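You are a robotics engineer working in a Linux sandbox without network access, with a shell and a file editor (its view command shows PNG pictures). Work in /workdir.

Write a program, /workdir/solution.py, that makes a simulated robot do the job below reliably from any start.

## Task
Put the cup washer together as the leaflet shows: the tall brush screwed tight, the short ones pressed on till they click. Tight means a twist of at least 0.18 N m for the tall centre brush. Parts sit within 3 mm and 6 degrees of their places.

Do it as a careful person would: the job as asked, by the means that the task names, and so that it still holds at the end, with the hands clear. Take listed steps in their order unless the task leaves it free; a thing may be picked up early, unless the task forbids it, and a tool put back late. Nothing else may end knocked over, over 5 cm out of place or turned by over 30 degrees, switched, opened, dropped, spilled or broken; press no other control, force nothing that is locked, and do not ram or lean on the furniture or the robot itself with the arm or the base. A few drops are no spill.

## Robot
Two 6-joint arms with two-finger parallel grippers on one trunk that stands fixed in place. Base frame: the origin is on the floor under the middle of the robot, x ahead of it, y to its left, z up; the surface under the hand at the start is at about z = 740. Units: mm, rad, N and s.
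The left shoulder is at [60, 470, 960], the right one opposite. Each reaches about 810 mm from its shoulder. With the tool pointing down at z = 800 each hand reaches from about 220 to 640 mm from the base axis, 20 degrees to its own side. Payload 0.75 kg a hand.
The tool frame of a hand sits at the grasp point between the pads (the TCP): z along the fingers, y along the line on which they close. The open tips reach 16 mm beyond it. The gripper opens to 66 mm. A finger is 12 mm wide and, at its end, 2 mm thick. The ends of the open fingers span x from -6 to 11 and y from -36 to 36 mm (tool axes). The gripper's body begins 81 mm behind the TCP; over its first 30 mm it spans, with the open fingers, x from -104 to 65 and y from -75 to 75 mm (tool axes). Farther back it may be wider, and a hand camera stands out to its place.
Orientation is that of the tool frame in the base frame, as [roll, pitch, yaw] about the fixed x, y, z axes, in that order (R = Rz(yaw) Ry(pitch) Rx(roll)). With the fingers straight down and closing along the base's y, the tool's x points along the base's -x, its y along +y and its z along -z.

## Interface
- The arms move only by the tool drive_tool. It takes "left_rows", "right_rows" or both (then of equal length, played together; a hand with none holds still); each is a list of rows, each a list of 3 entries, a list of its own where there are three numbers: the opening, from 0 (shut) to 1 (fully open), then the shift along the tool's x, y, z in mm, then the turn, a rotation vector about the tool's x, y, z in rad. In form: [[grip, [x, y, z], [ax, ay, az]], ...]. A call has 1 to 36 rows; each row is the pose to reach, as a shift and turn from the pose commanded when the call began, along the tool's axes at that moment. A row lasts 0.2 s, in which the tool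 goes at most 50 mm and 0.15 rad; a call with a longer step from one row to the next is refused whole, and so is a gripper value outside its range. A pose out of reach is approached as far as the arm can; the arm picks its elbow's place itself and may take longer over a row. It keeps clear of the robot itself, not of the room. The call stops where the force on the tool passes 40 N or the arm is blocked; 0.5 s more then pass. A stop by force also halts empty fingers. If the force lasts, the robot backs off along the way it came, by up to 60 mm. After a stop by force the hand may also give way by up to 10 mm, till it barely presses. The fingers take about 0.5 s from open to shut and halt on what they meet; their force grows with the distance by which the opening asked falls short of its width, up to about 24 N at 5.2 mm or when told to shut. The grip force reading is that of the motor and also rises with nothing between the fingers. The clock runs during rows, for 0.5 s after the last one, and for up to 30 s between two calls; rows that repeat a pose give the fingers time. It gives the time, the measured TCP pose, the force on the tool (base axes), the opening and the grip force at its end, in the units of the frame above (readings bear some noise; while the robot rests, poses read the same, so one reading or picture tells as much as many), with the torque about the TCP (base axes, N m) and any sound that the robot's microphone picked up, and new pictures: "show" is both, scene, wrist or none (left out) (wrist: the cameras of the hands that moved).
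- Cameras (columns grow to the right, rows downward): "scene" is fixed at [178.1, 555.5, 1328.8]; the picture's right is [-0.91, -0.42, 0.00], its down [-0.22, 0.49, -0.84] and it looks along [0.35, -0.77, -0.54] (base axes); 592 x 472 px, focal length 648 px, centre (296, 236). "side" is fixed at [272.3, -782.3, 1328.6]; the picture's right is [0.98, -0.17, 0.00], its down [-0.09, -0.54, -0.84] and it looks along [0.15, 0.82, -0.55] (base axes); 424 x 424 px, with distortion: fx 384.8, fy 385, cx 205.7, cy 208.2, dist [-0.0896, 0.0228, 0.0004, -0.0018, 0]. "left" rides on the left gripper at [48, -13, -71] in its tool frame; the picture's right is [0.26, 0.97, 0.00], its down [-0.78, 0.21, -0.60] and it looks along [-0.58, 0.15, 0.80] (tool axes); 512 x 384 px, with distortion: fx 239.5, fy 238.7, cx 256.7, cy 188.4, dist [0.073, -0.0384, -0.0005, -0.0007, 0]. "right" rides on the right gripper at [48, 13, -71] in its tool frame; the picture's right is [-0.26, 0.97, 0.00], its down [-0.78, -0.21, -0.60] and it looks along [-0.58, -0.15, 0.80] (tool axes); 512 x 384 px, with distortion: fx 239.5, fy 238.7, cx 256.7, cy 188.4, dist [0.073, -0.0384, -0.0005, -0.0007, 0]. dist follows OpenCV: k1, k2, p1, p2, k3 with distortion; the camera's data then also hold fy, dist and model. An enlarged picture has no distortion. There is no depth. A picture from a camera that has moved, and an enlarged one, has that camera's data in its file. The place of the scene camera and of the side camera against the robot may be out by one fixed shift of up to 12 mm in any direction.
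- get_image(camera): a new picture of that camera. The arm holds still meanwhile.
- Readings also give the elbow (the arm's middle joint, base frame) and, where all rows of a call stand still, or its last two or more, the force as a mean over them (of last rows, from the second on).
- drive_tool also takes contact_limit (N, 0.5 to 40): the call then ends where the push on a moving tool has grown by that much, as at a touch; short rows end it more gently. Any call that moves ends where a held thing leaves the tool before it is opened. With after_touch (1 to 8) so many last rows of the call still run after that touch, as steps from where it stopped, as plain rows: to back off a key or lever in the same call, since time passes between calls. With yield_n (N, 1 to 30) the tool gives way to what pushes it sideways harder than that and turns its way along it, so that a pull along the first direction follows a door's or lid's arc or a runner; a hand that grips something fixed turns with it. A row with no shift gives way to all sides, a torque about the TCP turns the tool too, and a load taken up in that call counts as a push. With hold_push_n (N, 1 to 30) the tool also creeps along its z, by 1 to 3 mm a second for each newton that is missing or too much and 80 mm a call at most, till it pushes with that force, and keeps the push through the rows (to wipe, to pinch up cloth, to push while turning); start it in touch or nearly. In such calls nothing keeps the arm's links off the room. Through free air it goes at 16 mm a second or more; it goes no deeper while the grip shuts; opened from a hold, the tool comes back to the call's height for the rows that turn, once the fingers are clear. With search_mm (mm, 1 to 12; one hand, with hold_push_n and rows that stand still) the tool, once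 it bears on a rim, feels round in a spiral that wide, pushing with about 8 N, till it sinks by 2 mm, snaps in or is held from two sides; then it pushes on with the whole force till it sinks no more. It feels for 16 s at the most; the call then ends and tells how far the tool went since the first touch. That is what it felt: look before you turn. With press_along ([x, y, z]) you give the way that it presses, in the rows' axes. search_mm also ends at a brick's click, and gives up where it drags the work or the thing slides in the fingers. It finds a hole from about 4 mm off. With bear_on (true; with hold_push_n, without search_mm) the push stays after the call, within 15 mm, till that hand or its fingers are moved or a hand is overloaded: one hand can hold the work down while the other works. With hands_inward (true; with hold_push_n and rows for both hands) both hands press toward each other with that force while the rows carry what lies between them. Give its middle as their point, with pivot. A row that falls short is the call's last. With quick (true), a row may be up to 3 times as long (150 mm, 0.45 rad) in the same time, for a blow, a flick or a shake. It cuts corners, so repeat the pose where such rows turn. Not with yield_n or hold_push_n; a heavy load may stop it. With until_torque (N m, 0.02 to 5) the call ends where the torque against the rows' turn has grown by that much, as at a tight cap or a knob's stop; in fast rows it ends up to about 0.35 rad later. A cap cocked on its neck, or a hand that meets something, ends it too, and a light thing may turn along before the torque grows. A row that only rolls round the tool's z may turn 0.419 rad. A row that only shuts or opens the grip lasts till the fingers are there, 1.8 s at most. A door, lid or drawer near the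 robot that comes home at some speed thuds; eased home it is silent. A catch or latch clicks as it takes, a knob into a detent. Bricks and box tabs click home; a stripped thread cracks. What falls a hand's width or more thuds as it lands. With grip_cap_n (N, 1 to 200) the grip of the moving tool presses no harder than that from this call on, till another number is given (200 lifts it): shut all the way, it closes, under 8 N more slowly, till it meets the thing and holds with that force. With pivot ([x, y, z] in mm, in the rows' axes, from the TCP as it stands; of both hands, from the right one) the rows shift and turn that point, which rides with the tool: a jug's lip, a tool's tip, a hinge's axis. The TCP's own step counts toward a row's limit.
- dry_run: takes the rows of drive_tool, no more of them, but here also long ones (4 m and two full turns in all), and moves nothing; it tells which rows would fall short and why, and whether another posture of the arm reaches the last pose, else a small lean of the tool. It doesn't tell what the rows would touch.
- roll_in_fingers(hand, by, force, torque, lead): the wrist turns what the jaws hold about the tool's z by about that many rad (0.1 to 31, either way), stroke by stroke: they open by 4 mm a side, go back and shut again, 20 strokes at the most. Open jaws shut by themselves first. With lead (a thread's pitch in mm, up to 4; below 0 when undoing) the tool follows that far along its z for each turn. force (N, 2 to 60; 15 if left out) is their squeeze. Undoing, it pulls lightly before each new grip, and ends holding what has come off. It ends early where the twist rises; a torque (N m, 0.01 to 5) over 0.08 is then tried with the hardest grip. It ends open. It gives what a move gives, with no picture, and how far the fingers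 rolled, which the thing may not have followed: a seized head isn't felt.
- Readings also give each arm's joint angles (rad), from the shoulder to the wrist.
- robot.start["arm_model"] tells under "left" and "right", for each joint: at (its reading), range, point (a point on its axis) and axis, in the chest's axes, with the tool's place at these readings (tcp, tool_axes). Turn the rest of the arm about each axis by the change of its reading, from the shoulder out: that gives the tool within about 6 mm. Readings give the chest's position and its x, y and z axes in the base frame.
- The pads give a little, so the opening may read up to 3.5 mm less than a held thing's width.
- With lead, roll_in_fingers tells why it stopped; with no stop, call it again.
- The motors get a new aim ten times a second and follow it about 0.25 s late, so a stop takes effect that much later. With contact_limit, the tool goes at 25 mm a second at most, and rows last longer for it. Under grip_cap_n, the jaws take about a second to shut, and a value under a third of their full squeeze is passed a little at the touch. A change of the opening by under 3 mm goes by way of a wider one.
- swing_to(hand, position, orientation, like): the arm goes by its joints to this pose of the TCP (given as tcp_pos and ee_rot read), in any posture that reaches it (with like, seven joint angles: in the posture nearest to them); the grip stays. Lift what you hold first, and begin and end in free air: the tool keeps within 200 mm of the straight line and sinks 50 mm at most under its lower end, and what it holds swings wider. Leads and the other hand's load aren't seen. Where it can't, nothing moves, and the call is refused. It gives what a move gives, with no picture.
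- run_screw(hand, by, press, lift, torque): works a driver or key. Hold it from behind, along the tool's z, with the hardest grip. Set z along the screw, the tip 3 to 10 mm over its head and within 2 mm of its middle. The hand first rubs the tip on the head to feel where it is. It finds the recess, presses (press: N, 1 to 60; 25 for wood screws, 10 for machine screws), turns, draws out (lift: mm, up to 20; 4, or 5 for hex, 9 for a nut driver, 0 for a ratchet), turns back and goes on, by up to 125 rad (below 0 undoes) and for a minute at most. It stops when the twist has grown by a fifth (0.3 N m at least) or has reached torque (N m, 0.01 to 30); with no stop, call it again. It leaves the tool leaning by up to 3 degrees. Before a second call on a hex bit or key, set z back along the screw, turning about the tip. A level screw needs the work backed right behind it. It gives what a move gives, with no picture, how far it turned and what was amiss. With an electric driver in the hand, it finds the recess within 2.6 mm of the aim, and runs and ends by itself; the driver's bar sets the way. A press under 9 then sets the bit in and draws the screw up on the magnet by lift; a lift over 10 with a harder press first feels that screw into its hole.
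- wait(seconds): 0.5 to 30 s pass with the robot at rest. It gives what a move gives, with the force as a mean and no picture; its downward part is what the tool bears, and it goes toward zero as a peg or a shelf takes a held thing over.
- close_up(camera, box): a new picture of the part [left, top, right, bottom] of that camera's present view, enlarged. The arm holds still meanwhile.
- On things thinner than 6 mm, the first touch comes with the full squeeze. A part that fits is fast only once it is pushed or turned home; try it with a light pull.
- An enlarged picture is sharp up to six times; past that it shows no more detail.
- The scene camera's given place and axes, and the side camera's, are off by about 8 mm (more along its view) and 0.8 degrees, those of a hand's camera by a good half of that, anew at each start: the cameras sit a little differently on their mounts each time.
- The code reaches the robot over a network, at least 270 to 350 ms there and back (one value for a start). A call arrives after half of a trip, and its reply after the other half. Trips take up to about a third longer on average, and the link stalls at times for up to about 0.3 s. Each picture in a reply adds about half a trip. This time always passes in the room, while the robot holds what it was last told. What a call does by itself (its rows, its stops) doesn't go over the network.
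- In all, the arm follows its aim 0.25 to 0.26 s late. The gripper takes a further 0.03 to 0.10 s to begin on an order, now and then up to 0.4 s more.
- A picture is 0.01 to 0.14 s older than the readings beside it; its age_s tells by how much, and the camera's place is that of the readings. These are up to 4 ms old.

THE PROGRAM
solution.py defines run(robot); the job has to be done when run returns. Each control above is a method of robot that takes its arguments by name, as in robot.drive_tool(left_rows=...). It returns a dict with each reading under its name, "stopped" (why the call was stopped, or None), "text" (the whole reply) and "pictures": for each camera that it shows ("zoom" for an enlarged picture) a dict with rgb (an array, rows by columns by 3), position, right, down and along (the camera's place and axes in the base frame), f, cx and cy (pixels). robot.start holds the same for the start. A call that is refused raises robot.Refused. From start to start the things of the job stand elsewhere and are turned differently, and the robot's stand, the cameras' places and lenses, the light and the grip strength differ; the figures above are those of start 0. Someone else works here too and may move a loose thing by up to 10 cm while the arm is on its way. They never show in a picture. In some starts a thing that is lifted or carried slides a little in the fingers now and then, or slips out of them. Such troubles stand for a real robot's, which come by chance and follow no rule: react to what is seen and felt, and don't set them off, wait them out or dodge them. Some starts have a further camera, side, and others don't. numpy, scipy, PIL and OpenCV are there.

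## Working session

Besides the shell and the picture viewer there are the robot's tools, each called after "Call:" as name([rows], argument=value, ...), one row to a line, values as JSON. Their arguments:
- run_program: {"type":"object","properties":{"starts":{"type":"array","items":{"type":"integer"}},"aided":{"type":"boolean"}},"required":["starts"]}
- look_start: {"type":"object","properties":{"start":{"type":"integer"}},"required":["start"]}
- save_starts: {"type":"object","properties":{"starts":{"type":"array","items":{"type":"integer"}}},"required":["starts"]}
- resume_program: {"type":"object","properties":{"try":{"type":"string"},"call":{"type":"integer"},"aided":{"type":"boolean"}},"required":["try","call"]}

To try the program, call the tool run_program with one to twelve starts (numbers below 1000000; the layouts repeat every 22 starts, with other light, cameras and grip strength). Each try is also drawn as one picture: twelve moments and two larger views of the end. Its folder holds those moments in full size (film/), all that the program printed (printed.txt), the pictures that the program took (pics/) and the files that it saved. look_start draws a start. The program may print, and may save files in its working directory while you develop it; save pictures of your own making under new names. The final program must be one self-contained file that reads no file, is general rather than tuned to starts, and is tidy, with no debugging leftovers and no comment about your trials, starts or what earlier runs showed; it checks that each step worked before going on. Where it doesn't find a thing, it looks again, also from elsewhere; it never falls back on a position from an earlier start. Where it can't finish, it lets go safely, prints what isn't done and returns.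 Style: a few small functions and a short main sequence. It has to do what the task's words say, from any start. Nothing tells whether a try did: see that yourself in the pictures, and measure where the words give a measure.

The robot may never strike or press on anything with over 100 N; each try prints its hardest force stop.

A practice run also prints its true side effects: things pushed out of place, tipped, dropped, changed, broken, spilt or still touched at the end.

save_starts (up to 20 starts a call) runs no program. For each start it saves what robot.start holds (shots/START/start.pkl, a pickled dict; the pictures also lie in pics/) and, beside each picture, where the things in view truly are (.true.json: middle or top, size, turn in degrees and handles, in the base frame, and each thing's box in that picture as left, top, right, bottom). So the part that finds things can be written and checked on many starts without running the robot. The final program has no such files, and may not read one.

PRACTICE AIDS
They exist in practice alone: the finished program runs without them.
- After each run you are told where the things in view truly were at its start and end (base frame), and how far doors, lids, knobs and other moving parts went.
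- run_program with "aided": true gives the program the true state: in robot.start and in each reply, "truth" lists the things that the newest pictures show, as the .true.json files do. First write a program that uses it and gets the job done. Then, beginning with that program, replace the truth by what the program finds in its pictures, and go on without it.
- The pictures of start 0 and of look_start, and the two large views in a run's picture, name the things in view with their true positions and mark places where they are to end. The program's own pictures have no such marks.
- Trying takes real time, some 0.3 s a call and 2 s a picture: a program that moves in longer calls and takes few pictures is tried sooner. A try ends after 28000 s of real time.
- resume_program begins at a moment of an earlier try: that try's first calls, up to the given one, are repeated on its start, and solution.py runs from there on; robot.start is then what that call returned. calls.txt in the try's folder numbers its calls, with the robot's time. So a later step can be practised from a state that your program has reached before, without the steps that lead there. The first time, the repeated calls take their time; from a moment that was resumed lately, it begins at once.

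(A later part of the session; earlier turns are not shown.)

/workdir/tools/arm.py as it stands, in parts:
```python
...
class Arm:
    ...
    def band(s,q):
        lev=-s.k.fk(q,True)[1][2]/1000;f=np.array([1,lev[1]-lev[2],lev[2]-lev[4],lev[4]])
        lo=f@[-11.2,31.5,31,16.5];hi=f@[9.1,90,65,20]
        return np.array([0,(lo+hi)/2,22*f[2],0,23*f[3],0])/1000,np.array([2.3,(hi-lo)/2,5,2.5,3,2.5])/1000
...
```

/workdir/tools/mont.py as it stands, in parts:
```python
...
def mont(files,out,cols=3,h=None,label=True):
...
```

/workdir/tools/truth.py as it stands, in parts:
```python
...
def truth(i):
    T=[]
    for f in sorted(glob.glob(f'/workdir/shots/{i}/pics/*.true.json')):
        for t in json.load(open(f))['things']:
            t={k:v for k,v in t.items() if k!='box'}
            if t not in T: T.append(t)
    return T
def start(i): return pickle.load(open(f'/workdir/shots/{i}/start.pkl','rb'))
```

```bash
cd /workdir && df -h . | tail -1 && mkdir -p dev && cat > dev/p1_arm.py <<'E'
"""Assemble the cup washer: pan, tall brush, four short brushes, tie ring."""
from itertools import product

import cv2
import numpy as np
from numpy.linalg import inv, norm
from scipy import ndimage
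from scipy.spatial.transform import Rotation

TABLE = 740.0
X, Y, Z = np.eye(3)


class Trouble(Exception):
    """A step that cannot be carried out."""


# ---------------------------------------------------------------- geometry

def rot(vector):
    return cv2.Rodrigues(np.asarray(vector, float))[0]


def pose(point, axes=np.eye(3)):
    T = np.eye(4)
    T[:3, :3], T[:3, 3] = axes, point
    return T


def twist(T):
    return np.r_[T[:3, 3], cv2.Rodrigues(T[:3, :3].copy())[0][:, 0]]


def nudge(x):
    return pose(x[:3], rot(x[3:]))


def spin(angle):
    return pose(0, rot(angle * Z))


def raised(T, height):
    return pose(height * Z) @ T


def apply(T, points):
    return points @ T[:3, :3].T + T[:3, 3]


def lean(heading, tilt, roll=0.0):
    """Tool axes with the fingers tilted from straight down toward a heading."""
    return rot(heading * Z) @ rot((np.pi - tilt) * Y) @ rot(roll * Z)


class Unknown:
    """Corrections that the pictures determine, with their expected spread."""

    def __init__(self, spread):
        self.spread = np.array(spread, float)
        self.x = np.zeros(len(spread))


# -------------------------------------------------------------------- arms

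AXES = np.array([Z, Y, Y, Z, Y, Z])
LINKS = np.array([0 * Z, [59.5, 0, 300], 300 * Z, 0 * Z, 0 * Z, 199.7 * Z])


class Arm(Unknown):
    """One arm; its unknowns are joint offsets, joint flex and the camera's seat."""

    def __init__(self, robot, name):
        super().__init__([.03, .02, .03, .05, .04, .05] + [.02, .03, .1, .1] + [4] * 3 + [.006] * 3)
        self.robot, self.name, self.reply, self.grip = robot, name, robot.start, 1.0
        self.shoulder = np.add(robot.start["arm_model"][name]["point"][1], robot.start["chest position"])
        self.side = np.sign(self.shoulder[1])
        self.mount = inv(self.reading()) @ camera_pose(robot.start["pictures"][name])
        self.command, self.heard = self.joints(), ""

    def chain(self, q):
        """The tool's pose, and how far it sinks (m/rad) as each joint turns."""
        R, point, hinges = np.eye(3), self.shoulder, []
        for axis, link, angle in zip(AXES, LINKS, q):
            hinges.append((R @ axis, point))
            R = R @ rot(axis * angle)
            point = point + R @ link
        levers = [a[1] * (point[0] - p[0]) - a[0] * (point[1] - p[1]) for a, p in hinges]
        return pose(point, R), np.array(levers) / 1000

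    def solve(self, T):
        """Joint angles for a pose; out of reach, the elbow stays all but straight."""
        wrist = apply(T, -LINKS[5]) - self.shoulder
        upper, fore, crook = norm(LINKS[1]), norm(LINKS[2]), np.arctan2(*LINKS[1, ::2])
        bend = np.arccos(np.clip((wrist @ wrist - upper**2 - fore**2) / (2 * upper * fore), -1, .98))
        waist = np.arctan2(wrist[1], wrist[0])
        lift = np.arctan2(norm(wrist[:2]), wrist[2]) - np.arctan2(fore * np.sin(bend), upper + fore * np.cos(bend))
        M = (rot(waist * Z) @ rot((lift + bend) * Y)).T @ T[:3, :3]
        return np.array([waist, lift - crook, bend + crook, np.arctan2(M[1, 2], M[0, 2]),
                         np.arccos(np.clip(M[2, 2], -1, 1)), np.arctan2(M[2, 1], -M[2, 0])])

    def reaches(self, T):
        q = self.solve(T)
        return np.all((q > [-2.5, -.8, .52, -2.2, .25, -2.85]) & (q < [2.5, 1.16, 2.6, 2.2, 2.08, 2.85]))

    def reading(self):
        turn = Rotation.from_euler("xyz", self.reply[self.name + "_ee_rot"])
        return pose(self.reply[self.name + "_tcp_pos"], turn.as_matrix())

    def joints(self):
        return self.solve(self.reading())

    def width(self):
        return self.reply[self.name + "_width"]

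    def error(self, q, x):
        return x[:6] + np.r_[0, x[6:10], 0] * (self.chain(q)[1] - [0, .5, .3, 0, 0, 0])

    def eye(self, q, x):
        return self.chain(q + self.error(q, x))[0] @ self.mount @ nudge(x[10:])

    def hand(self):
        q = self.joints()
        return self.chain(q + self.error(q, self.x))[0]

    def aim(self, T):
        """The joint readings at which the hand truly has this pose."""
        q = self.solve(T)
        return q - self.error(q - self.x[:6], self.x)

    def heading(self, point):
        return np.arctan2(point[1] - self.shoulder[1], point[0] - self.shoulder[0])

    def slack(self, q):
        """Sag of each joint under its command, and the half width of its friction band."""
        lever = self.chain(q)[1]
        load = np.array([1, lever[1] - lever[2], lever[2] - lever[4], lever[4]])
        sag = [0, load @ [-1, 61, 48, 18], 22 * load[2], 23 * lever[3], 23 * lever[4], 0]
        return np.array(sag) / 1000, np.array([2.3, load @ [10, 29, 17, 2], 5, 2.5, 3, 2.5]) / 1000

    def send(self, path, **options):
        for part in np.array_split(path, -(-len(path) // 20)):
            base = inv(self.chain(self.command)[0])
            steps = [twist(base @ self.chain(q)[0]).tolist() for q in part]
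            rows = [[self.grip, step[:3], step[3:]] for step in steps]
            self.reply = self.robot.drive_tool(**{self.name + "_rows": rows}, **options)
            self.heard += self.reply["text"].partition("heard:")[2]
            self.command = part[-1]
            if self.reply["stopped"] or "out of reach" in self.reply["text"]:
                self.command = self.joints()
                return False
        return True

    def move(self, T, step=25.0, bias=0.0):
        """Go straight to a pose, each joint led by its friction, and rest there unstrained."""
        here = self.hand()
        first, last, shift = self.solve(here), self.solve(T), T[:3, 3] - here[:3, 3]
        count = int(max(norm(shift) / step, np.abs(last - first).sum() / .12)) + 1
        way = [self.aim(pose(here[:3, 3] + s * shift, self.chain(first + s * (last - first))[0][:3, :3]))
               for s in np.linspace(0, 1, count + 1)]
        path = []
        for a, b in zip(way, way[1:]):
            sag, friction = self.slack(b)
            lead = friction * np.clip((b - a) * count / .0015, -1, 1)**3 - sag
            path += [b + lead + bias] if path else [a + lead, b + lead + bias]
        return self.send(path + [path[-1], way[-1] - sag])

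    def swing(self, T):
        q = self.aim(T)
        q -= self.slack(q)[0]
        goal = self.chain(q)[0]
        like = np.insert(q * np.where(AXES[:, 2], -self.side, 1), 2, 0)
        self.reply = self.robot.swing_to(hand=self.name, position=goal[:3, 3].tolist(), like=like.tolist(),
                                         orientation=Rotation.from_matrix(goal[:3, :3]).as_euler("xyz").tolist())
        self.command = q

    def jaws(self, width, **options):
        self.grip = width / 66
        q = self.joints()
        self.send([q - self.slack(q)[0]] * 3, **options)

    def rest_pose(self):
        point = self.shoulder + [300, 20 * self.side, 100]
        return pose(point, lean(self.heading(point), .2))

    def viewpoint(self, point, distance, swerve, tilt, roll):
        """A hand pose from which the camera sees a point past the fingers."""
        R = lean(self.heading(point) + swerve, tilt, roll)
        return pose(point - R @ apply(self.mount, distance * np.array([0, -.4, .917])), R)


def camera_pose(picture):
    u, _, v = np.linalg.svd(np.array([picture["right"], picture["down"], picture["along"]]).T)
    return pose(picture["position"], u @ v)
E
cat > dev/spy.py <<'E'
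"""Dev wrapper: records calls, replays them."""
import pickle,sys,glob,cv2,numpy as np,time
class Spy:
    def __init__(s,robot):
        s.r=robot;s.start=robot.start;s.Refused=robot.Refused;s.f=open('calls.pkl','wb');pickle.dump(robot.start,s.f);s.n=0;s.truth=robot.start.get('truth');s.t=0
        sys.stdout=open('out.txt','w',buffering=1)
    def __getattr__(s,name):
        def call(**kw):
            try: r=getattr(s.r,name)(**kw)
            except s.Refused as e:
                print('REFUSED',name,e);pickle.dump((name,kw,str(e)),s.f);raise
            s.n+=1;s.truth=r.get('truth') or s.truth;s.t=r.get('t',s.t)
            c=dict(r);c['pictures']={k:{a:b for a,b in p.items() if a!='rgb'} for k,p in (r.get('pictures') or {}).items()}
            pickle.dump((name,kw,c),s.f);s.f.flush()
            x=[l for l in r['text'].split('\n') if not l.startswith(('t:','left_','right_','chest','left joints','right joints'))]
            if x and name not in('close_up','get_image'): print('   #%d t=%s'%(s.n,r.get('t')),*x)
            return r
        return call
def load(run):
    f=open(run+'/calls.pkl','rb');start=pickle.load(f);calls=[]
    zs=sorted(glob.glob(run+'/pics/*_zoom.png'),key=lambda n:int(n.split('/')[-1].split('_')[0]));k=0
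    while 1:
        try: c=pickle.load(f)
        except EOFError: break
        if isinstance(c[2],dict) and 'zoom' in c[2]['pictures']: c[2]['pictures']['zoom']['file']=zs[k] if k<len(zs) else None;k+=1
        calls.append(c)
    return start,calls
class End(BaseException): pass
class Replay:
    class Refused(Exception): pass
    def __init__(s,run):
        s.start,s.calls=load(run);s.n=0;s.truth=s.start.get('truth');s.t=0
    def __getattr__(s,name):
        def call(**kw):
            while s.n<len(s.calls) and s.calls[s.n][0]=='get_image' and name!='get_image': s.n+=1
            if s.n>=len(s.calls) or s.calls[s.n][0]!=name: raise End(f'{s.n} {name}')
            r=s.calls[s.n][2];s.n+=1
            if isinstance(r,str): raise s.Refused(r)
            r=dict(r);s.truth=r.get('truth') or s.truth;s.t=r.get('t',s.t)
            if 'zoom' in r['pictures']: r['pictures']={'zoom':dict(r['pictures']['zoom'],rgb=cv2.imread(r['pictures']['zoom']['file'])[...,::-1])}
            return r
        return call
E
cat > solution.py <<'E'
import sys
sys.path.insert(0,'/workdir/dev')
from p1_arm import *
import spy
SURVEY=[(330,200,0,0,.9),(330,60,.9,.3,0),(370,0,0,.1,-1.2),(370,-100,0,.3,-2.2),(350,-60,-.7,.5,-1),(400,80,-1.2,.45,0),(480,230,0,0,-.6),(650,300,0,.2,0),(660,120,0,.3,.8),(540,100,0,.1,2),(560,-60,0,.3,1),(500,-100,0,.5,0),(400,30,0,.6,.3),(380,30,0,.15,1.6)]
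def run(robot):
    robot=spy.Spy(robot)
    arms=[Arm(robot,n) for n in('left','right')]
    for a in arms: a.swing(a.rest_pose())
    for a in arms:
        for x,y,swerve,tilt,roll in SURVEY:
            p=np.array([x,a.side*y-40,TABLE])
            for t in np.arange(tilt,1,.05):
                T=a.viewpoint(p,300,a.side*swerve,t,a.side*roll)
                T=a.viewpoint(p,300+max(0,965-T[2,3])*1.3,a.side*swerve,t,a.side*roll)
                if a.reaches(T): break
            else: print('no',x,y);continue
            a.move(T,35);robot.close_up(camera=a.name,box=[0,0,512,384]);print(a.name,T[:3,3].round(),round(t,2),(a.hand()-T)[:3,3].round(1),a.joints().round(2))
        a.move(a.rest_pose(),35)
E
python - <<'E'
import sys;sys.path[:0]=['dev','tools','.']
from solution import *;import truth
class R: start=truth.start(0)
for n in('left','right'):
    a=Arm(R,n);print(a.joints().round(3),R.start[n+'_joint angles'],a.mount.round(3),a.solve(a.rest_pose()).round(2))
    for x,y,swerve,tilt,roll in SURVEY:
            p=np.array([x,a.side*y-40,TABLE])
            for t in np.arange(tilt,1,.05):
                T=a.viewpoint(p,300,a.side*swerve,t,a.side*roll)
                T=a.viewpoint(p,300+max(0,965-T[2,3])*1.3,a.side*swerve,t,a.side*roll)
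                if a.reaches(T): break
            print(T[:3,3].round(),round(t,2),a.solve(T).round(2))
E
```

```text
/dev/vda        252G  1.7G   80G   3% /
[-0.896  0.245  1.312 -0.     1.599 -0.895] [0.897, 0.246, 0.0, 1.311, 0.0, 1.599, 0.895] [[ 2.5800e-01 -7.7500e-01 -5.7600e-01  4.8017e+01]
 [ 9.6600e-01  2.0600e-01  1.5500e-01 -1.3325e+01]
 [-1.0000e-03 -5.9700e-01  8.0200e-01 -7.0916e+01]
 [ 0.0000e+00  0.0000e+00  0.0000e+00  1.0000e+00]] [ 0.07 -0.32  1.92 -0.    1.35  0.  ]
[329. 179. 966.] 0.0 [-0.83  0.16  1.68 -0.    1.3   0.93]
[236.  26. 967.] 0.3 [-1.31  0.35  1.44  0.29  1.25 -1.25]
[340. -29. 966.] 0.1 [-1.06  0.79  0.67  0.    1.59 -1.24]
[328. -88. 968.] 0.35 [-1.13  0.77  0.73  0.01  1.29 -2.23]
[354.  36. 967.] 0.5 [-0.82  0.4   1.4  -0.47  1.09  0.15]
[464. 163. 966.] 0.45 [-0.48  0.55  1.16 -0.45  1.48  1.68]
[461. 185. 966.] 0.0 [-0.62  0.49  1.18  0.    1.47 -0.63]
[585. 277. 967.] 0.2 [-0.35  0.6   1.    0.    1.34 -0.01]
[578. 148. 967.] 0.35 [-0.55  0.72  0.83 -0.01  1.25  0.82]
[521. 103. 967.] 0.2 [-0.67  0.77  0.71 -0.01  1.46  2.04]
[496.  -1. 967.] 0.4 [-0.82  0.86  0.57 -0.01  1.31  1.03]
[403. -19. 964.] 0.5 [-0.96  0.54  1.19  0.01  0.91 -0.02]
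[291. 146. 959.] 0.6 [-0.95 -0.13  2.19 -0.01  0.48  0.31]
[375.  33. 967.] 0.15 [-0.94  0.56  1.08 -0.01  1.36  1.64]
[1.042 0.162 1.316 0.002 1.674 1.041] [1.042, 0.162, 0.0, 1.316, 0.002, 1.676, 1.04] [[ -0.254  -0.777  -0.576  47.77 ]
 [  0.967  -0.204  -0.152  12.374]
 [  0.     -0.596   0.803 -69.976]
 [  0.      0.      0.      1.   ]] [-0.07 -0.32  1.92  0.    1.35 -0.  ]
[ 325. -258.  966.] 0.0 [ 0.67 -0.01  1.91  0.    1.25 -0.93]
[236. -98. 967.] 0.3 [ 1.26  0.14  1.73 -0.31  1.18  1.33]
[340. -49. 966.] 0.1 [ 0.99  0.47  1.23 -0.    1.35  1.24]
[332.  20. 967.] 0.3 [ 1.07  0.53  1.14 -0.01  1.17  2.23]
[ 346. -116.  967.] 0.5 [ 0.71  0.19  1.72  0.5   1.01 -0.25]
[ 451. -249.  966.] 0.45 [ 0.32  0.35  1.47  0.46  1.39 -1.78]
[ 463. -262.  966.] 0.0 [ 0.48  0.35  1.41 -0.    1.38  0.63]
[ 583. -349.  967.] 0.2 [ 0.23  0.51  1.16 -0.    1.27  0.01]
[ 584. -212.  967.] 0.3 [ 0.45  0.63  0.97  0.01  1.24 -0.82]
[ 535. -167.  966.] 0.1 [ 0.57  0.73  0.78  0.    1.54 -2.03]
[508. -53. 967.] 0.3 [ 0.75  0.79  0.69  0.01  1.37 -1.03]
[395. -54. 964.] 0.5 [ 0.9   0.32  1.54 -0.01  0.78  0.02]
[ 278. -216.  959.] 0.6 [ 0.86 -0.34  2.39  0.01  0.49 -0.31]
[ 371. -113.  966.] 0.15 [ 0.85  0.32  1.46  0.01  1.21 -1.65]
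```

```bash
cd /workdir && python - <<'E'
s=open('dev/p1_arm.py').read()
s=s.replace('''self.mount = inv(self.reading()) @ camera_pose(robot.start["pictures"][name])''','''self.mount = pose([48, -13 * self.side, -71], rot((np.pi / 2 - .26 * self.side) * Z) @ rot(-.64 * X))''')
open('dev/p1_arm.py','w').write(s)
E
```

```text
(no output)
```

Call:
run_program(starts=[1,3,7,9,11,13,16,18], aided=true)

```text
start 1: the program ran to its end; ended at 206 s after 79 calls; force stops 0; side effects: none; picture: runs/014_start1/film.png
truly, at the start (base frame, mm): cup washer foot middle [535.0, 35.0, 759.0], turned -90.0 degrees; splash pan middle [380.0, -84.0, 749.0], turned -85.0 degrees; tie ring middle [358.0, 85.0, 746.0], turned -45.0 degrees; tall centre brush middle [449.0, 235.0, 821.0], turned 91.0 degrees; short side brush middle [307.0, 233.0, 806.0], turned 91.0 degrees; short side brush middle [375.0, 234.0, 806.0], turned 91.0 degrees; short side brush middle [523.0, 236.0, 806.0], turned 91.0 degrees; short side brush middle [591.0, 237.0, 806.0], turned 91.0 degrees; brush rack middle [449.0, 235.0, 750.0], turned -89.0 degrees; noodle box middle [385.0, -250.0, 757.0], turned -2.0 degrees; broth pack middle [365.0, -345.0, 772.0], turned -84.0 degrees
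truly, at the end (base frame, mm): cup washer foot middle [535.0, 35.0, 759.0], turned -90.0 degrees; splash pan middle [380.0, -84.0, 749.0], turned -85.0 degrees; tie ring middle [358.0, 85.0, 746.0], turned -45.0 degrees; tall centre brush middle [449.0, 235.0, 821.0], turned 91.0 degrees; short side brush middle [307.0, 233.0, 806.0], turned 91.0 degrees; short side brush middle [375.0, 234.0, 806.0], turned 91.0 degrees; short side brush middle [523.0, 236.0, 806.0], turned 91.0 degrees; short side brush middle [591.0, 237.0, 806.0], turned 91.0 degrees; brown carton left bottom flap middle [360.0, -490.0, 748.0], turned to 0.0 degrees (shut 90.0, open 0.0); brown carton front bottom flap middle [356.0, -525.0, 742.0], turned to 0.0 degrees (shut 90.0, open 0.0); broth pack middle [365.0, -345.0, 772.0], turned -84.0 degrees; brown carton left wall middle [450.0, -490.0, 748.0], turned to 2.0 degrees (shut 90.0, open 0.0); brown carton middle [450.0, -525.0, 742.0], turned -90.0 degrees; kimchi jar middle [500.0, -340.0, 770.0], turned -90.0 degrees; brown carton back bottom flap middle [356.0, -675.0, 751.0], turned to 0.0 degrees (shut 90.0, open 0.0); brown carton left top flap middle [540.0, -490.0, 748.0], turned to 0.0 degrees (shut 90.0, open 0.0)
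truly, parts that move: brown carton left bottom flap turns from 90 (shut) to 0 (open) degrees: 0 at the start, 0 to 0 on the way, 0 at the end; brown carton front bottom flap turns from 90 (shut) to 0 (open) degrees: 0 at the start, 0 to 0 on the way, 0 at the end; brown carton left wall turns from 90 (shut) to 0 (open) degrees: 2 at the start, 2 to 2 on the way, 2 at the end; brown carton left top flap turns from 90 (shut) to 0 (open) degrees: 0 at the start, 0 to 0 on the way, 0 at the end; brown carton back bottom flap turns from 90 (shut) to 0 (open) degrees: 0 at the start, 0 to 0 on the way, 0 at the end; brown carton front top flap turns from 90 (shut) to 0 (open) degrees: 0 at the start, 0 to 0 on the way, 0 at the end

start 3: the program ran to its end; ended at 205 s after 79 calls; force stops 0; side effects: none; picture: runs/014_start3/film.png
truly, at the start (base frame, mm): cup washer foot middle [535.0, -115.0, 759.0], turned -90.0 degrees; splash pan middle [363.0, -245.0, 749.0], turned -79.0 degrees; tie ring middle [358.0, -65.0, 746.0], turned -45.0 degrees; tall centre brush middle [460.0, 60.0, 821.0], turned 90.0 degrees; short side brush middle [288.0, 106.0, 798.0], turned -157.0 degrees; short side brush middle [386.0, 60.0, 806.0], turned 90.0 degrees; short side brush middle [537.0, 40.0, 806.0], turned -122.0 degrees; short side brush middle [592.0, 105.0, 798.0], turned -23.0 degrees; noodle box middle [385.0, -400.0, 757.0], turned -2.0 degrees; brush rack middle [460.0, 60.0, 750.0], turned -90.0 degrees
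truly, at the end (base frame, mm): cup washer foot middle [535.0, -115.0, 759.0], turned -90.0 degrees; splash pan middle [363.0, -245.0, 749.0], turned -79.0 degrees; tie ring middle [358.0, -65.0, 746.0], turned -45.0 degrees; tall centre brush middle [460.0, 60.0, 821.0], turned 90.0 degrees; short side brush middle [288.0, 106.0, 798.0], turned -157.0 degrees; short side brush middle [386.0, 60.0, 806.0], turned 90.0 degrees; short side brush middle [537.0, 40.0, 806.0], turned -122.0 degrees; short side brush middle [592.0, 105.0, 798.0], turned -23.0 degrees; broth pack middle [365.0, -495.0, 772.0], turned -84.0 degrees; noodle box middle [385.0, -400.0, 757.0], turned -2.0 degrees; kimchi jar middle [500.0, -490.0, 770.0], turned -90.0 degrees; brown carton left bottom flap middle [360.0, -640.0, 748.0], turned to 0.0 degrees (shut 90.0, open 0.0); brown carton left wall middle [450.0, -640.0, 748.0], turned to 2.0 degrees (shut 90.0, open 0.0); mustard tub middle [535.0, -400.0, 760.0], turned -90.0 degrees; brown carton front bottom flap middle [356.0, -675.0, 742.0], turned to 0.0 degrees (shut 90.0, open 0.0); brown carton middle [450.0, -675.0, 742.0], turned -90.0 degrees
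truly, parts that move: brown carton left bottom flap turns from 90 (shut) to 0 (open) degrees: 0 at the start, 0 to 0 on the way, 0 at the end; brown carton left wall turns from 90 (shut) to 0 (open) degrees: 2 at the start, 2 to 2 on the way, 2 at the end; brown carton front bottom flap turns from 90 (shut) to 0 (open) degrees: 0 at the start, 0 to 0 on the way, 0 at the end; brown carton left top flap turns from 90 (shut) to 0 (open) degrees: 0 at the start, 0 to 0 on the way, 0 at the end; brown carton front top flap turns from 90 (shut) to 0 (open) degrees: 0 at the start, 0 to 0 on the way, 0 at the end

start 7: the program ran to its end; ended at 208 s after 79 calls; force stops 0; side effects: none; picture: runs/014_start7/film.png
truly, at the start (base frame, mm): cup washer foot middle [485.0, -65.0, 759.0], turned -90.0 degrees; splash pan middle [326.0, -200.0, 749.0], turned -70.0 degrees; tie ring middle [308.0, -15.0, 746.0], turned -45.0 degrees; tall centre brush middle [410.0, 110.0, 821.0], turned 90.0 degrees; short side brush middle [276.0, 136.0, 806.0], turned 27.0 degrees; short side brush middle [336.0, 110.0, 806.0], turned 90.0 degrees; short side brush middle [484.0, 127.0, 806.0], turned -21.0 degrees; short side brush middle [573.0, 26.0, 760.0], turned -165.0 degrees; brush rack middle [410.0, 110.0, 750.0], turned -90.0 degrees; noodle box middle [335.0, -350.0, 757.0], turned -2.0 degrees
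truly, at the end (base frame, mm): cup washer foot middle [485.0, -65.0, 759.0], turned -90.0 degrees; splash pan middle [326.0, -200.0, 749.0], turned -70.0 degrees; tie ring middle [308.0, -15.0, 746.0], turned -45.0 degrees; tall centre brush middle [410.0, 110.0, 821.0], turned 90.0 degrees; short side brush middle [276.0, 136.0, 806.0], turned 27.0 degrees; short side brush middle [336.0, 110.0, 806.0], turned 90.0 degrees; short side brush middle [484.0, 127.0, 806.0], turned -21.0 degrees; short side brush middle [573.0, 26.0, 760.0], turned -165.0 degrees; broth pack middle [315.0, -445.0, 772.0], turned -84.0 degrees; kimchi jar middle [450.0, -440.0, 770.0], turned -90.0 degrees; brown carton left wall middle [400.0, -590.0, 748.0], turned to 2.0 degrees (shut 90.0, open 0.0); brown carton left bottom flap middle [310.0, -590.0, 748.0], turned to 0.0 degrees (shut 90.0, open 0.0); noodle box middle [335.0, -350.0, 757.0], turned -2.0 degrees; brown carton middle [400.0, -625.0, 742.0], turned -90.0 degrees; brown carton front bottom flap middle [306.0, -625.0, 742.0], turned to 0.0 degrees (shut 90.0, open 0.0); brown carton left top flap middle [490.0, -590.0, 748.0], turned to 0.0 degrees (shut 90.0, open 0.0)
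truly, parts that move: brown carton left wall turns from 90 (shut) to 0 (open) degrees: 2 at the start, 2 to 2 on the way, 2 at the end; brown carton left bottom flap turns from 90 (shut) to 0 (open) degrees: 0 at the start, 0 to 0 on the way, 0 at the end; brown carton front bottom flap turns from 90 (shut) to 0 (open) degrees: 0 at the start, 0 to 0 on the way, 0 at the end; brown carton left top flap turns from 90 (shut) to 0 (open) degrees: 0 at the start, 0 to 0 on the way, 0 at the end; brown carton front top flap turns from 90 (shut) to 0 (open) degrees: 0 at the start, 0 to 0 on the way, 0 at the end

start 9: the program ran to its end; ended at 209 s after 80 calls; force stops 0; side effects: none; picture: runs/014_start9/film.png
truly, at the start (base frame, mm): cup washer foot middle [526.0, -33.0, 759.0], turned -92.0 degrees; splash pan middle [375.0, -140.0, 749.0], turned -78.0 degrees; tie ring middle [348.0, 40.0, 746.0], turned -1.0 degrees; tall centre brush middle [499.0, 172.0, 821.0], turned 94.0 degrees; short side brush middle [292.0, 200.0, 798.0], turned -67.0 degrees; short side brush middle [401.0, 180.0, 806.0], turned -41.0 degrees; short side brush middle [515.0, 94.0, 798.0], turned 173.0 degrees; short side brush middle [713.0, 179.0, 798.0], turned 48.0 degrees; brush rack middle [460.0, 160.0, 750.0], turned -90.0 degrees; noodle box middle [385.0, -300.0, 757.0], turned -2.0 degrees; broth pack middle [365.0, -395.0, 772.0], turned -84.0 degrees
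truly, at the end (base frame, mm): cup washer foot middle [526.0, -33.0, 759.0], turned -92.0 degrees; splash pan middle [375.0, -140.0, 749.0], turned -78.0 degrees; tie ring middle [348.0, 40.0, 746.0], turned -1.0 degrees; tall centre brush middle [499.0, 172.0, 821.0], turned 94.0 degrees; short side brush middle [292.0, 200.0, 798.0], turned -67.0 degrees; short side brush middle [401.0, 180.0, 806.0], turned -41.0 degrees; short side brush middle [515.0, 94.0, 798.0], turned 173.0 degrees; short side brush middle [713.0, 179.0, 798.0], turned 48.0 degrees; broth pack middle [365.0, -395.0, 772.0], turned -84.0 degrees; brown carton left bottom flap middle [360.0, -540.0, 748.0], turned to 0.0 degrees (shut 90.0, open 0.0); brown carton left wall middle [450.0, -540.0, 748.0], turned to 2.0 degrees (shut 90.0, open 0.0); brown carton front bottom flap middle [356.0, -575.0, 742.0], turned to 0.0 degrees (shut 90.0, open 0.0); kimchi jar middle [500.0, -390.0, 770.0], turned -90.0 degrees; brown carton middle [450.0, -575.0, 742.0], turned -90.0 degrees; noodle box middle [385.0, -300.0, 757.0], turned -2.0 degrees; brown carton left top flap middle [540.0, -540.0, 748.0], turned to 0.0 degrees (shut 90.0, open 0.0)
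truly, parts that move: brown carton left bottom flap turns from 90 (shut) to 0 (open) degrees: 0 at the start, 0 to 0 on the way, 0 at the end; brown carton left wall turns from 90 (shut) to 0 (open) degrees: 2 at the start, 2 to 2 on the way, 2 at the end; brown carton front bottom flap turns from 90 (shut) to 0 (open) degrees: 0 at the start, 0 to 0 on the way, 0 at the end; brown carton left top flap turns from 90 (shut) to 0 (open) degrees: 0 at the start, 0 to 0 on the way, 0 at the end; brown carton front top flap turns from 90 (shut) to 0 (open) degrees: 0 at the start, 0 to 0 on the way, 0 at the end

start 11: the program ran to its end; ended at 206 s after 80 calls; force stops 0; side effects: none; picture: runs/014_start11/film.png
truly, at the start (base frame, mm): cup washer foot middle [535.0, -115.0, 759.0], turned -90.0 degrees; splash pan middle [383.0, -250.0, 749.0], turned -77.0 degrees; tie ring middle [358.0, -65.0, 746.0], turned -45.0 degrees; tall centre brush middle [460.0, 60.0, 821.0], turned 90.0 degrees; short side brush middle [293.0, 105.0, 798.0], turned 158.0 degrees; short side brush middle [386.0, 60.0, 806.0], turned 90.0 degrees; short side brush middle [544.0, -21.0, 772.0], turned 36.0 degrees; short side brush middle [613.0, 74.0, 806.0], turned 75.0 degrees; brush rack middle [460.0, 60.0, 750.0], turned -90.0 degrees; noodle box middle [385.0, -400.0, 757.0], turned -2.0 degrees; broth pack middle [365.0, -495.0, 772.0], turned -84.0 degrees
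truly, at the end (base frame, mm): cup washer foot middle [535.0, -115.0, 759.0], turned -90.0 degrees; splash pan middle [383.0, -250.0, 749.0], turned -77.0 degrees; tie ring middle [358.0, -65.0, 746.0], turned -45.0 degrees; tall centre brush middle [460.0, 60.0, 821.0], turned 90.0 degrees; short side brush middle [293.0, 105.0, 798.0], turned 158.0 degrees; short side brush middle [386.0, 60.0, 806.0], turned 90.0 degrees; short side brush middle [544.0, -21.0, 772.0], turned 36.0 degrees; short side brush middle [613.0, 74.0, 806.0], turned 75.0 degrees; broth pack middle [365.0, -495.0, 772.0], turned -84.0 degrees; noodle box middle [385.0, -400.0, 757.0], turned -2.0 degrees; kimchi jar middle [500.0, -490.0, 770.0], turned -90.0 degrees; brown carton left bottom flap middle [360.0, -640.0, 748.0], turned to 0.0 degrees (shut 90.0, open 0.0); brown carton left wall middle [450.0, -640.0, 748.0], turned to 2.0 degrees (shut 90.0, open 0.0); mustard tub middle [535.0, -400.0, 760.0], turned -90.0 degrees; brown carton front bottom flap middle [356.0, -675.0, 742.0], turned to 0.0 degrees (shut 90.0, open 0.0); brown carton middle [450.0, -675.0, 742.0], turned -90.0 degrees
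truly, parts that move: brown carton left bottom flap turns from 90 (shut) to 0 (open) degrees: 0 at the start, 0 to 0 on the way, 0 at the end; brown carton left wall turns from 90 (shut) to 0 (open) degrees: 2 at the start, 2 to 2 on the way, 2 at the end; brown carton front bottom flap turns from 90 (shut) to 0 (open) degrees: 0 at the start, 0 to 0 on the way, 0 at the end; brown carton left top flap turns from 90 (shut) to 0 (open) degrees: 0 at the start, 0 to 0 on the way, 0 at the end; brown carton front top flap turns from 90 (shut) to 0 (open) degrees: 0 at the start, 0 to 0 on the way, 0 at the end

start 13: the program ran to its end; ended at 203 s after 79 calls; force stops 0; side effects: none; picture: runs/014_start13/film.png
truly, at the start (base frame, mm): cup washer foot middle [472.0, -93.0, 759.0], turned -80.0 degrees; splash pan middle [325.0, -190.0, 749.0], turned -78.0 degrees; tie ring middle [273.0, 14.0, 746.0], turned -91.0 degrees; tall centre brush middle [398.0, 127.0, 821.0], turned 89.0 degrees; short side brush middle [275.0, 152.0, 806.0], turned -57.0 degrees; short side brush middle [324.0, 128.0, 806.0], turned 89.0 degrees; short side brush middle [542.0, 60.0, 798.0], turned 130.0 degrees; short side brush middle [540.0, 125.0, 806.0], turned 89.0 degrees; noodle box middle [335.0, -350.0, 757.0], turned -2.0 degrees; mustard tub middle [485.0, -350.0, 760.0], turned -90.0 degrees; brush rack middle [398.0, 127.0, 750.0], turned -91.0 degrees; broth pack middle [315.0, -445.0, 772.0], turned -84.0 degrees; kimchi jar middle [450.0, -440.0, 770.0], turned -90.0 degrees; cup washer leaflet middle [690.0, -113.0, 873.0], turned -90.0 degrees
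truly, at the end (base frame, mm): cup washer foot middle [472.0, -93.0, 759.0], turned -80.0 degrees; splash pan middle [325.0, -190.0, 749.0], turned -78.0 degrees; tie ring middle [273.0, 14.0, 746.0], turned -91.0 degrees; tall centre brush middle [398.0, 127.0, 821.0], turned 89.0 degrees; short side brush middle [275.0, 152.0, 806.0], turned -57.0 degrees; short side brush middle [324.0, 128.0, 806.0], turned 89.0 degrees; short side brush middle [542.0, 60.0, 798.0], turned 130.0 degrees; short side brush middle [540.0, 125.0, 806.0], turned 89.0 degrees; broth pack middle [315.0, -445.0, 772.0], turned -84.0 degrees; kimchi jar middle [450.0, -440.0, 770.0], turned -90.0 degrees; brown carton left wall middle [400.0, -590.0, 748.0], turned to 2.0 degrees (shut 90.0, open 0.0); brown carton left bottom flap middle [310.0, -590.0, 748.0], turned to 0.0 degrees (shut 90.0, open 0.0); noodle box middle [335.0, -350.0, 757.0], turned -2.0 degrees; brown carton middle [400.0, -625.0, 742.0], turned -90.0 degrees; brown carton front bottom flap middle [306.0, -625.0, 742.0], turned to 0.0 degrees (shut 90.0, open 0.0); brown carton left top flap middle [490.0, -590.0, 748.0], turned to 0.0 degrees (shut 90.0, open 0.0)
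truly, parts that move: brown carton left wall turns from 90 (shut) to 0 (open) degrees: 2 at the start, 2 to 2 on the way, 2 at the end; brown carton left bottom flap turns from 90 (shut) to 0 (open) degrees: 0 at the start, 0 to 0 on the way, 0 at the end; brown carton left top flap turns from 90 (shut) to 0 (open) degrees: 0 at the start, 0 to 0 on the way, 0 at the end; brown carton front bottom flap turns from 90 (shut) to 0 (open) degrees: 0 at the start, 0 to 0 on the way, 0 at the end; brown carton front top flap turns from 90 (shut) to 0 (open) degrees: 0 at the start, 0 to 0 on the way, 0 at the end

start 16: the program ran to its end; ended at 212 s after 80 calls; force stops 0; side effects: none; picture: runs/014_start16/film.png
truly, at the start (base frame, mm): cup washer foot middle [547.0, 26.0, 759.0], turned -90.0 degrees; splash pan middle [446.0, -162.0, 749.0], turned -77.0 degrees; tie ring middle [358.0, 35.0, 746.0], turned -45.0 degrees; tall centre brush middle [460.0, 160.0, 821.0], turned 90.0 degrees; short side brush middle [288.0, 209.0, 798.0], turned 91.0 degrees; short side brush middle [386.0, 203.0, 798.0], turned 124.0 degrees; short side brush middle [534.0, 160.0, 806.0], turned 90.0 degrees; short side brush middle [605.0, 200.0, 798.0], turned 27.0 degrees; brush rack middle [460.0, 160.0, 750.0], turned -90.0 degrees; noodle box middle [385.0, -300.0, 757.0], turned -2.0 degrees; broth pack middle [365.0, -395.0, 772.0], turned -84.0 degrees
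truly, at the end (base frame, mm): cup washer foot middle [547.0, 26.0, 759.0], turned -90.0 degrees; splash pan middle [446.0, -162.0, 749.0], turned -77.0 degrees; tie ring middle [358.0, 35.0, 746.0], turned -45.0 degrees; tall centre brush middle [460.0, 160.0, 821.0], turned 90.0 degrees; short side brush middle [288.0, 209.0, 798.0], turned 91.0 degrees; short side brush middle [386.0, 203.0, 798.0], turned 124.0 degrees; short side brush middle [534.0, 160.0, 806.0], turned 90.0 degrees; short side brush middle [605.0, 200.0, 798.0], turned 27.0 degrees; broth pack middle [365.0, -395.0, 772.0], turned -84.0 degrees; brown carton left bottom flap middle [360.0, -540.0, 748.0], turned to 0.0 degrees (shut 90.0, open 0.0); brown carton left wall middle [450.0, -540.0, 748.0], turned to 2.0 degrees (shut 90.0, open 0.0); brown carton front bottom flap middle [356.0, -575.0, 742.0], turned to 0.0 degrees (shut 90.0, open 0.0); kimchi jar middle [500.0, -390.0, 770.0], turned -90.0 degrees; brown carton middle [450.0, -575.0, 742.0], turned -90.0 degrees; noodle box middle [385.0, -300.0, 757.0], turned -2.0 degrees; brown carton left top flap middle [540.0, -540.0, 748.0], turned to 0.0 degrees (shut 90.0, open 0.0)
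truly, parts that move: brown carton left bottom flap turns from 90 (shut) to 0 (open) degrees: 0 at the start, 0 to 0 on the way, 0 at the end; brown carton left wall turns from 90 (shut) to 0 (open) degrees: 2 at the start, 2 to 2 on the way, 2 at the end; brown carton front bottom flap turns from 90 (shut) to 0 (open) degrees: 0 at the start, 0 to 0 on the way, 0 at the end; brown carton left top flap turns from 90 (shut) to 0 (open) degrees: 0 at the start, 0 to 0 on the way, 0 at the end; brown carton front top flap turns from 90 (shut) to 0 (open) degrees: 0 at the start, 0 to 0 on the way, 0 at the end

start 18: the program ran to its end; ended at 212 s after 79 calls; force stops 0; side effects: none; picture: runs/014_start18/film.png
truly, at the start (base frame, mm): cup washer foot middle [585.0, 35.0, 759.0], turned -90.0 degrees; splash pan middle [425.0, -90.0, 749.0], turned -78.0 degrees; tie ring middle [408.0, 85.0, 746.0], turned -45.0 degrees; tall centre brush middle [510.0, 210.0, 821.0], turned 90.0 degrees; short side brush middle [343.0, 257.0, 798.0], turned 43.0 degrees; short side brush middle [436.0, 210.0, 806.0], turned 90.0 degrees; short side brush middle [576.0, 236.0, 806.0], turned 175.0 degrees; short side brush middle [664.0, 225.0, 806.0], turned 89.0 degrees; brush rack middle [510.0, 210.0, 750.0], turned -90.0 degrees; noodle box middle [435.0, -250.0, 757.0], turned -2.0 degrees; broth pack middle [415.0, -345.0, 772.0], turned -84.0 degrees; mustard tub middle [585.0, -250.0, 760.0], turned -90.0 degrees; kimchi jar middle [550.0, -340.0, 770.0], turned -90.0 degrees
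truly, at the end (base frame, mm): cup washer foot middle [585.0, 35.0, 759.0], turned -90.0 degrees; splash pan middle [425.0, -90.0, 749.0], turned -78.0 degrees; tie ring middle [408.0, 85.0, 746.0], turned -45.0 degrees; tall centre brush middle [510.0, 210.0, 821.0], turned 90.0 degrees; short side brush middle [343.0, 257.0, 798.0], turned 43.0 degrees; short side brush middle [436.0, 210.0, 806.0], turned 90.0 degrees; short side brush middle [576.0, 236.0, 806.0], turned 175.0 degrees; short side brush middle [664.0, 225.0, 806.0], turned 89.0 degrees; brown carton left bottom flap middle [410.0, -490.0, 748.0], turned to 0.0 degrees (shut 90.0, open 0.0); brown carton front bottom flap middle [406.0, -525.0, 742.0], turned to 0.0 degrees (shut 90.0, open 0.0); broth pack middle [415.0, -345.0, 772.0], turned -84.0 degrees; brown carton left wall middle [500.0, -490.0, 748.0], turned to 2.0 degrees (shut 90.0, open 0.0); brown carton back bottom flap middle [406.0, -675.0, 751.0], turned to 0.0 degrees (shut 90.0, open 0.0); kimchi jar middle [550.0, -340.0, 770.0], turned -90.0 degrees; brown carton back wall middle [500.0, -675.0, 751.0], turned to 178.0 degrees (shut 90.0, open 0.0); brown carton left top flap middle [590.0, -490.0, 748.0], turned to 0.0 degrees (shut 90.0, open 0.0)
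truly, parts that move: brown carton left bottom flap turns from 90 (shut) to 0 (open) degrees: 0 at the start, 0 to 0 on the way, 0 at the end; brown carton front bottom flap turns from 90 (shut) to 0 (open) degrees: 0 at the start, 0 to 0 on the way, 0 at the end; brown carton left wall turns from 90 (shut) to 0 (open) degrees: 2 at the start, 2 to 2 on the way, 2 at the end; brown carton back bottom flap turns from 90 (shut) to 0 (open) degrees: 0 at the start, 0 to 0 on the way, 0 at the end; brown carton left top flap turns from 90 (shut) to 0 (open) degrees: 0 at the start, 0 to 0 on the way, 0 at the end; brown carton back wall turns from 90 (shut) to 0 (open) degrees: 178 at the start, 178 to 178 on the way, 178 at the end; brown carton front top flap turns from 90 (shut) to 0 (open) degrees: 0 at the start, 0 to 0 on the way, 0 at the end
```

```bash
cd /workdir; ls runs | tail -8; cat runs/014_start3/out.txt | cut -c1-200; grep -h '#\|REF' runs/014*/out.txt | cut -c1-200
```

```text
014_start1
014_start11
014_start13
014_start16
014_start18
014_start3
014_start7
014_start9
left [329. 179. 966.] 0.0 [-1.9  1.4 -0.5] [-0.83  0.16  1.69 -0.    1.3   0.93]
left [236.  26. 967.] 0.3 [-1.8  0.9 -1.6] [-1.31  0.35  1.44  0.29  1.25 -1.26]
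left [340. -29. 966.] 0.1 [-0.2 -0.3  2.5] [-1.06  0.79  0.66  0.01  1.6  -1.23]
left [328. -88. 968.] 0.35 [ 0.2 -0.6  3.9] [-1.13  0.77  0.72  0.01  1.3  -2.23]
left [354.  37. 967.] 0.5 [0.6 0.4 1.9] [-0.82  0.4   1.41 -0.47  1.08  0.15]
left [464. 164. 966.] 0.45 [-0.1  1.2 -0.7] [-0.48  0.55  1.16 -0.45  1.48  1.67]
left [461. 185. 966.] 0.0 [ 0.4 -0.3  2.4] [-0.62  0.49  1.18  0.    1.47 -0.63]
left [585. 278. 967.] 0.2 [-0.9  1.9 -0.9] [-0.35  0.6   1.02  0.01  1.33 -0.01]
left [579. 148. 967.] 0.35 [-0.8  0.7  2.2] [-0.55  0.71  0.83 -0.01  1.25  0.82]
left [521. 103. 967.] 0.2 [-0.4  0.3 -1.5] [-0.67  0.77  0.72 -0.01  1.46  2.04]
left [496.  -0. 967.] 0.4 [-0.  -0.   3.7] [-0.82  0.86  0.56 -0.02  1.31  1.04]
left [403. -18. 964.] 0.5 [-1.  -1.   1.4] [-0.96  0.54  1.19  0.02  0.91 -0.02]
left [291. 146. 959.] 0.6 [ 0.7 -1.   1.6] [-0.95 -0.13  2.19 -0.01  0.48  0.31]
left [375.  33. 967.] 0.15 [ 0.1  1.2 -0.8] [-0.94  0.56  1.08 -0.    1.36  1.64]
right [ 326. -259.  966.] 0.0 [-0.2 -0.7  0. ] [ 0.67 -0.02  1.91  0.    1.24 -0.94]
right [235. -98. 967.] 0.3 [-1.1 -1.   0.2] [ 1.27  0.14  1.74 -0.3   1.18  1.33]
right [339. -49. 966.] 0.1 [0.4 0.2 1.3] [ 0.99  0.47  1.22 -0.01  1.35  1.24]
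right [331.  21. 968.] 0.3 [-0.5 -0.9  0.7] [ 1.07  0.53  1.15 -0.01  1.17  2.23]
right [ 346. -117.  967.] 0.5 [0.7 0.2 0.7] [ 0.71  0.19  1.73  0.5   1.01 -0.25]
right [ 452. -250.  966.] 0.45 [-0.3 -0.4  1.3] [ 0.32  0.35  1.47  0.45  1.39 -1.78]
right [ 462. -262.  966.] 0.0 [ 0.2 -0.4 -0.2] [ 0.48  0.35  1.42 -0.    1.38  0.63]
right [ 583. -349.  967.] 0.2 [-0.6 -0.2  0.9] [ 0.23  0.51  1.16 -0.01  1.27  0.02]
right [ 584. -213.  967.] 0.3 [-1.  -0.4  3.9] [ 0.45  0.62  0.97  0.01  1.24 -0.82]
right [ 535. -167.  966.] 0.1 [0.8 0.7 1.1] [ 0.57  0.74  0.76  0.    1.55 -2.03]
right [508. -53. 968.] 0.3 [-0.2  1.3  1.2] [ 0.75  0.79  0.68  0.01  1.37 -1.03]
right [395. -55. 964.] 0.5 [ 1.6 -0.1 -0.6] [ 0.89  0.32  1.54 -0.01  0.77  0.02]
right [ 278. -216.  959.] 0.6 [ 0.   0.2 -0.3] [ 0.86 -0.34  2.4  -0.01  0.48 -0.29]
right [ 371. -113.  967.] 0.15 [-0.1 -1.2  0.4] [ 0.85  0.32  1.46  0.01  1.21 -1.64]
```

```bash
cd /workdir
cat > dev/p2_see.py <<'E'


def finger_points(width, side):
    """Corners of one finger's cross sections, in the tool frame."""
    sections = [(16, -6, 6, 2), (0, -7, 10, 9), (-20, -10, 13, 19), (-45, -14, 16, 33), (-81, -20, 22, 42)]
    return np.array([(x, side * (width / 2 + y), z) for z, *xs, depth in sections for x in xs for y in (0, depth)])
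E
cat > tmp/t.py <<'E'
import sys;sys.path[:0]=['dev','tools']
exec(open('dev/p1_arm.py').read()+open('dev/p2_see.py').read())
import spy;from mont import mont
np.set_printoptions(precision=2,suppress=True,linewidth=200)
R=spy.Replay('runs/014_start11');arms={n:Arm(R,n) for n in('left','right')};ims=[];D=[]
for name,kw,r in R.calls:
    if name!='close_up': last=r;continue
    a=arms[kw['camera']];a.reply=last;p=r['pictures']['zoom'];D.append(1000*(a.solve(camera_pose(p)@inv(a.mount))-a.joints()))
    im=cv2.imread(p['file'])
    for s in(-1,1):
        Q=apply(inv(a.mount),finger_points(66,s));uv=Q[:,:2]/np.maximum(Q[:,2:],3)*p['f']+[p['cx'],p['cy']]
        cv2.polylines(im,[cv2.convexHull(np.int32(uv))],True,(0,0,255))
    ims.append(im)
print(np.array(D)[[0,1,2,3,14,15,16,17]],p)
mont(ims[:8]+ims[14:22],'tmp/a.png',4,290)
E
python tmp/t.py
```

```text
[[ 1.09 -1.35  1.74 -0.39 -0.57  3.55]
 [-0.7  -4.41  6.82  1.07 -4.03 -0.27]
 [-0.17 -7.1  10.36  0.56 -5.62  1.36]
 [-0.02 -5.85 10.67 -0.44 -5.73  1.91]
 [ 0.96 -0.63  4.45 -1.45 -4.15  0.45]
 [ 0.95 -0.71  5.05 -0.27 -3.94  1.9 ]
 [ 0.72 -2.98  9.39 -1.02 -9.17 -0.64]
 [ 1.32 -3.12  9.25 -0.57 -6.77  0.18]] {'position': array([ 395.3, -160. , 1033.2]), 'right': array([-0.78, -0.61, -0.15]), 'down': array([-0.55,  0.56,  0.62]), 'along': array([-0.29,  0.56, -0.77]), 'f': 240.6, 'cx': 255.9, 'cy': 187.5, 'age_s': 0.041, 'file': 'runs/014_start11/pics/102_zoom.png'}
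```

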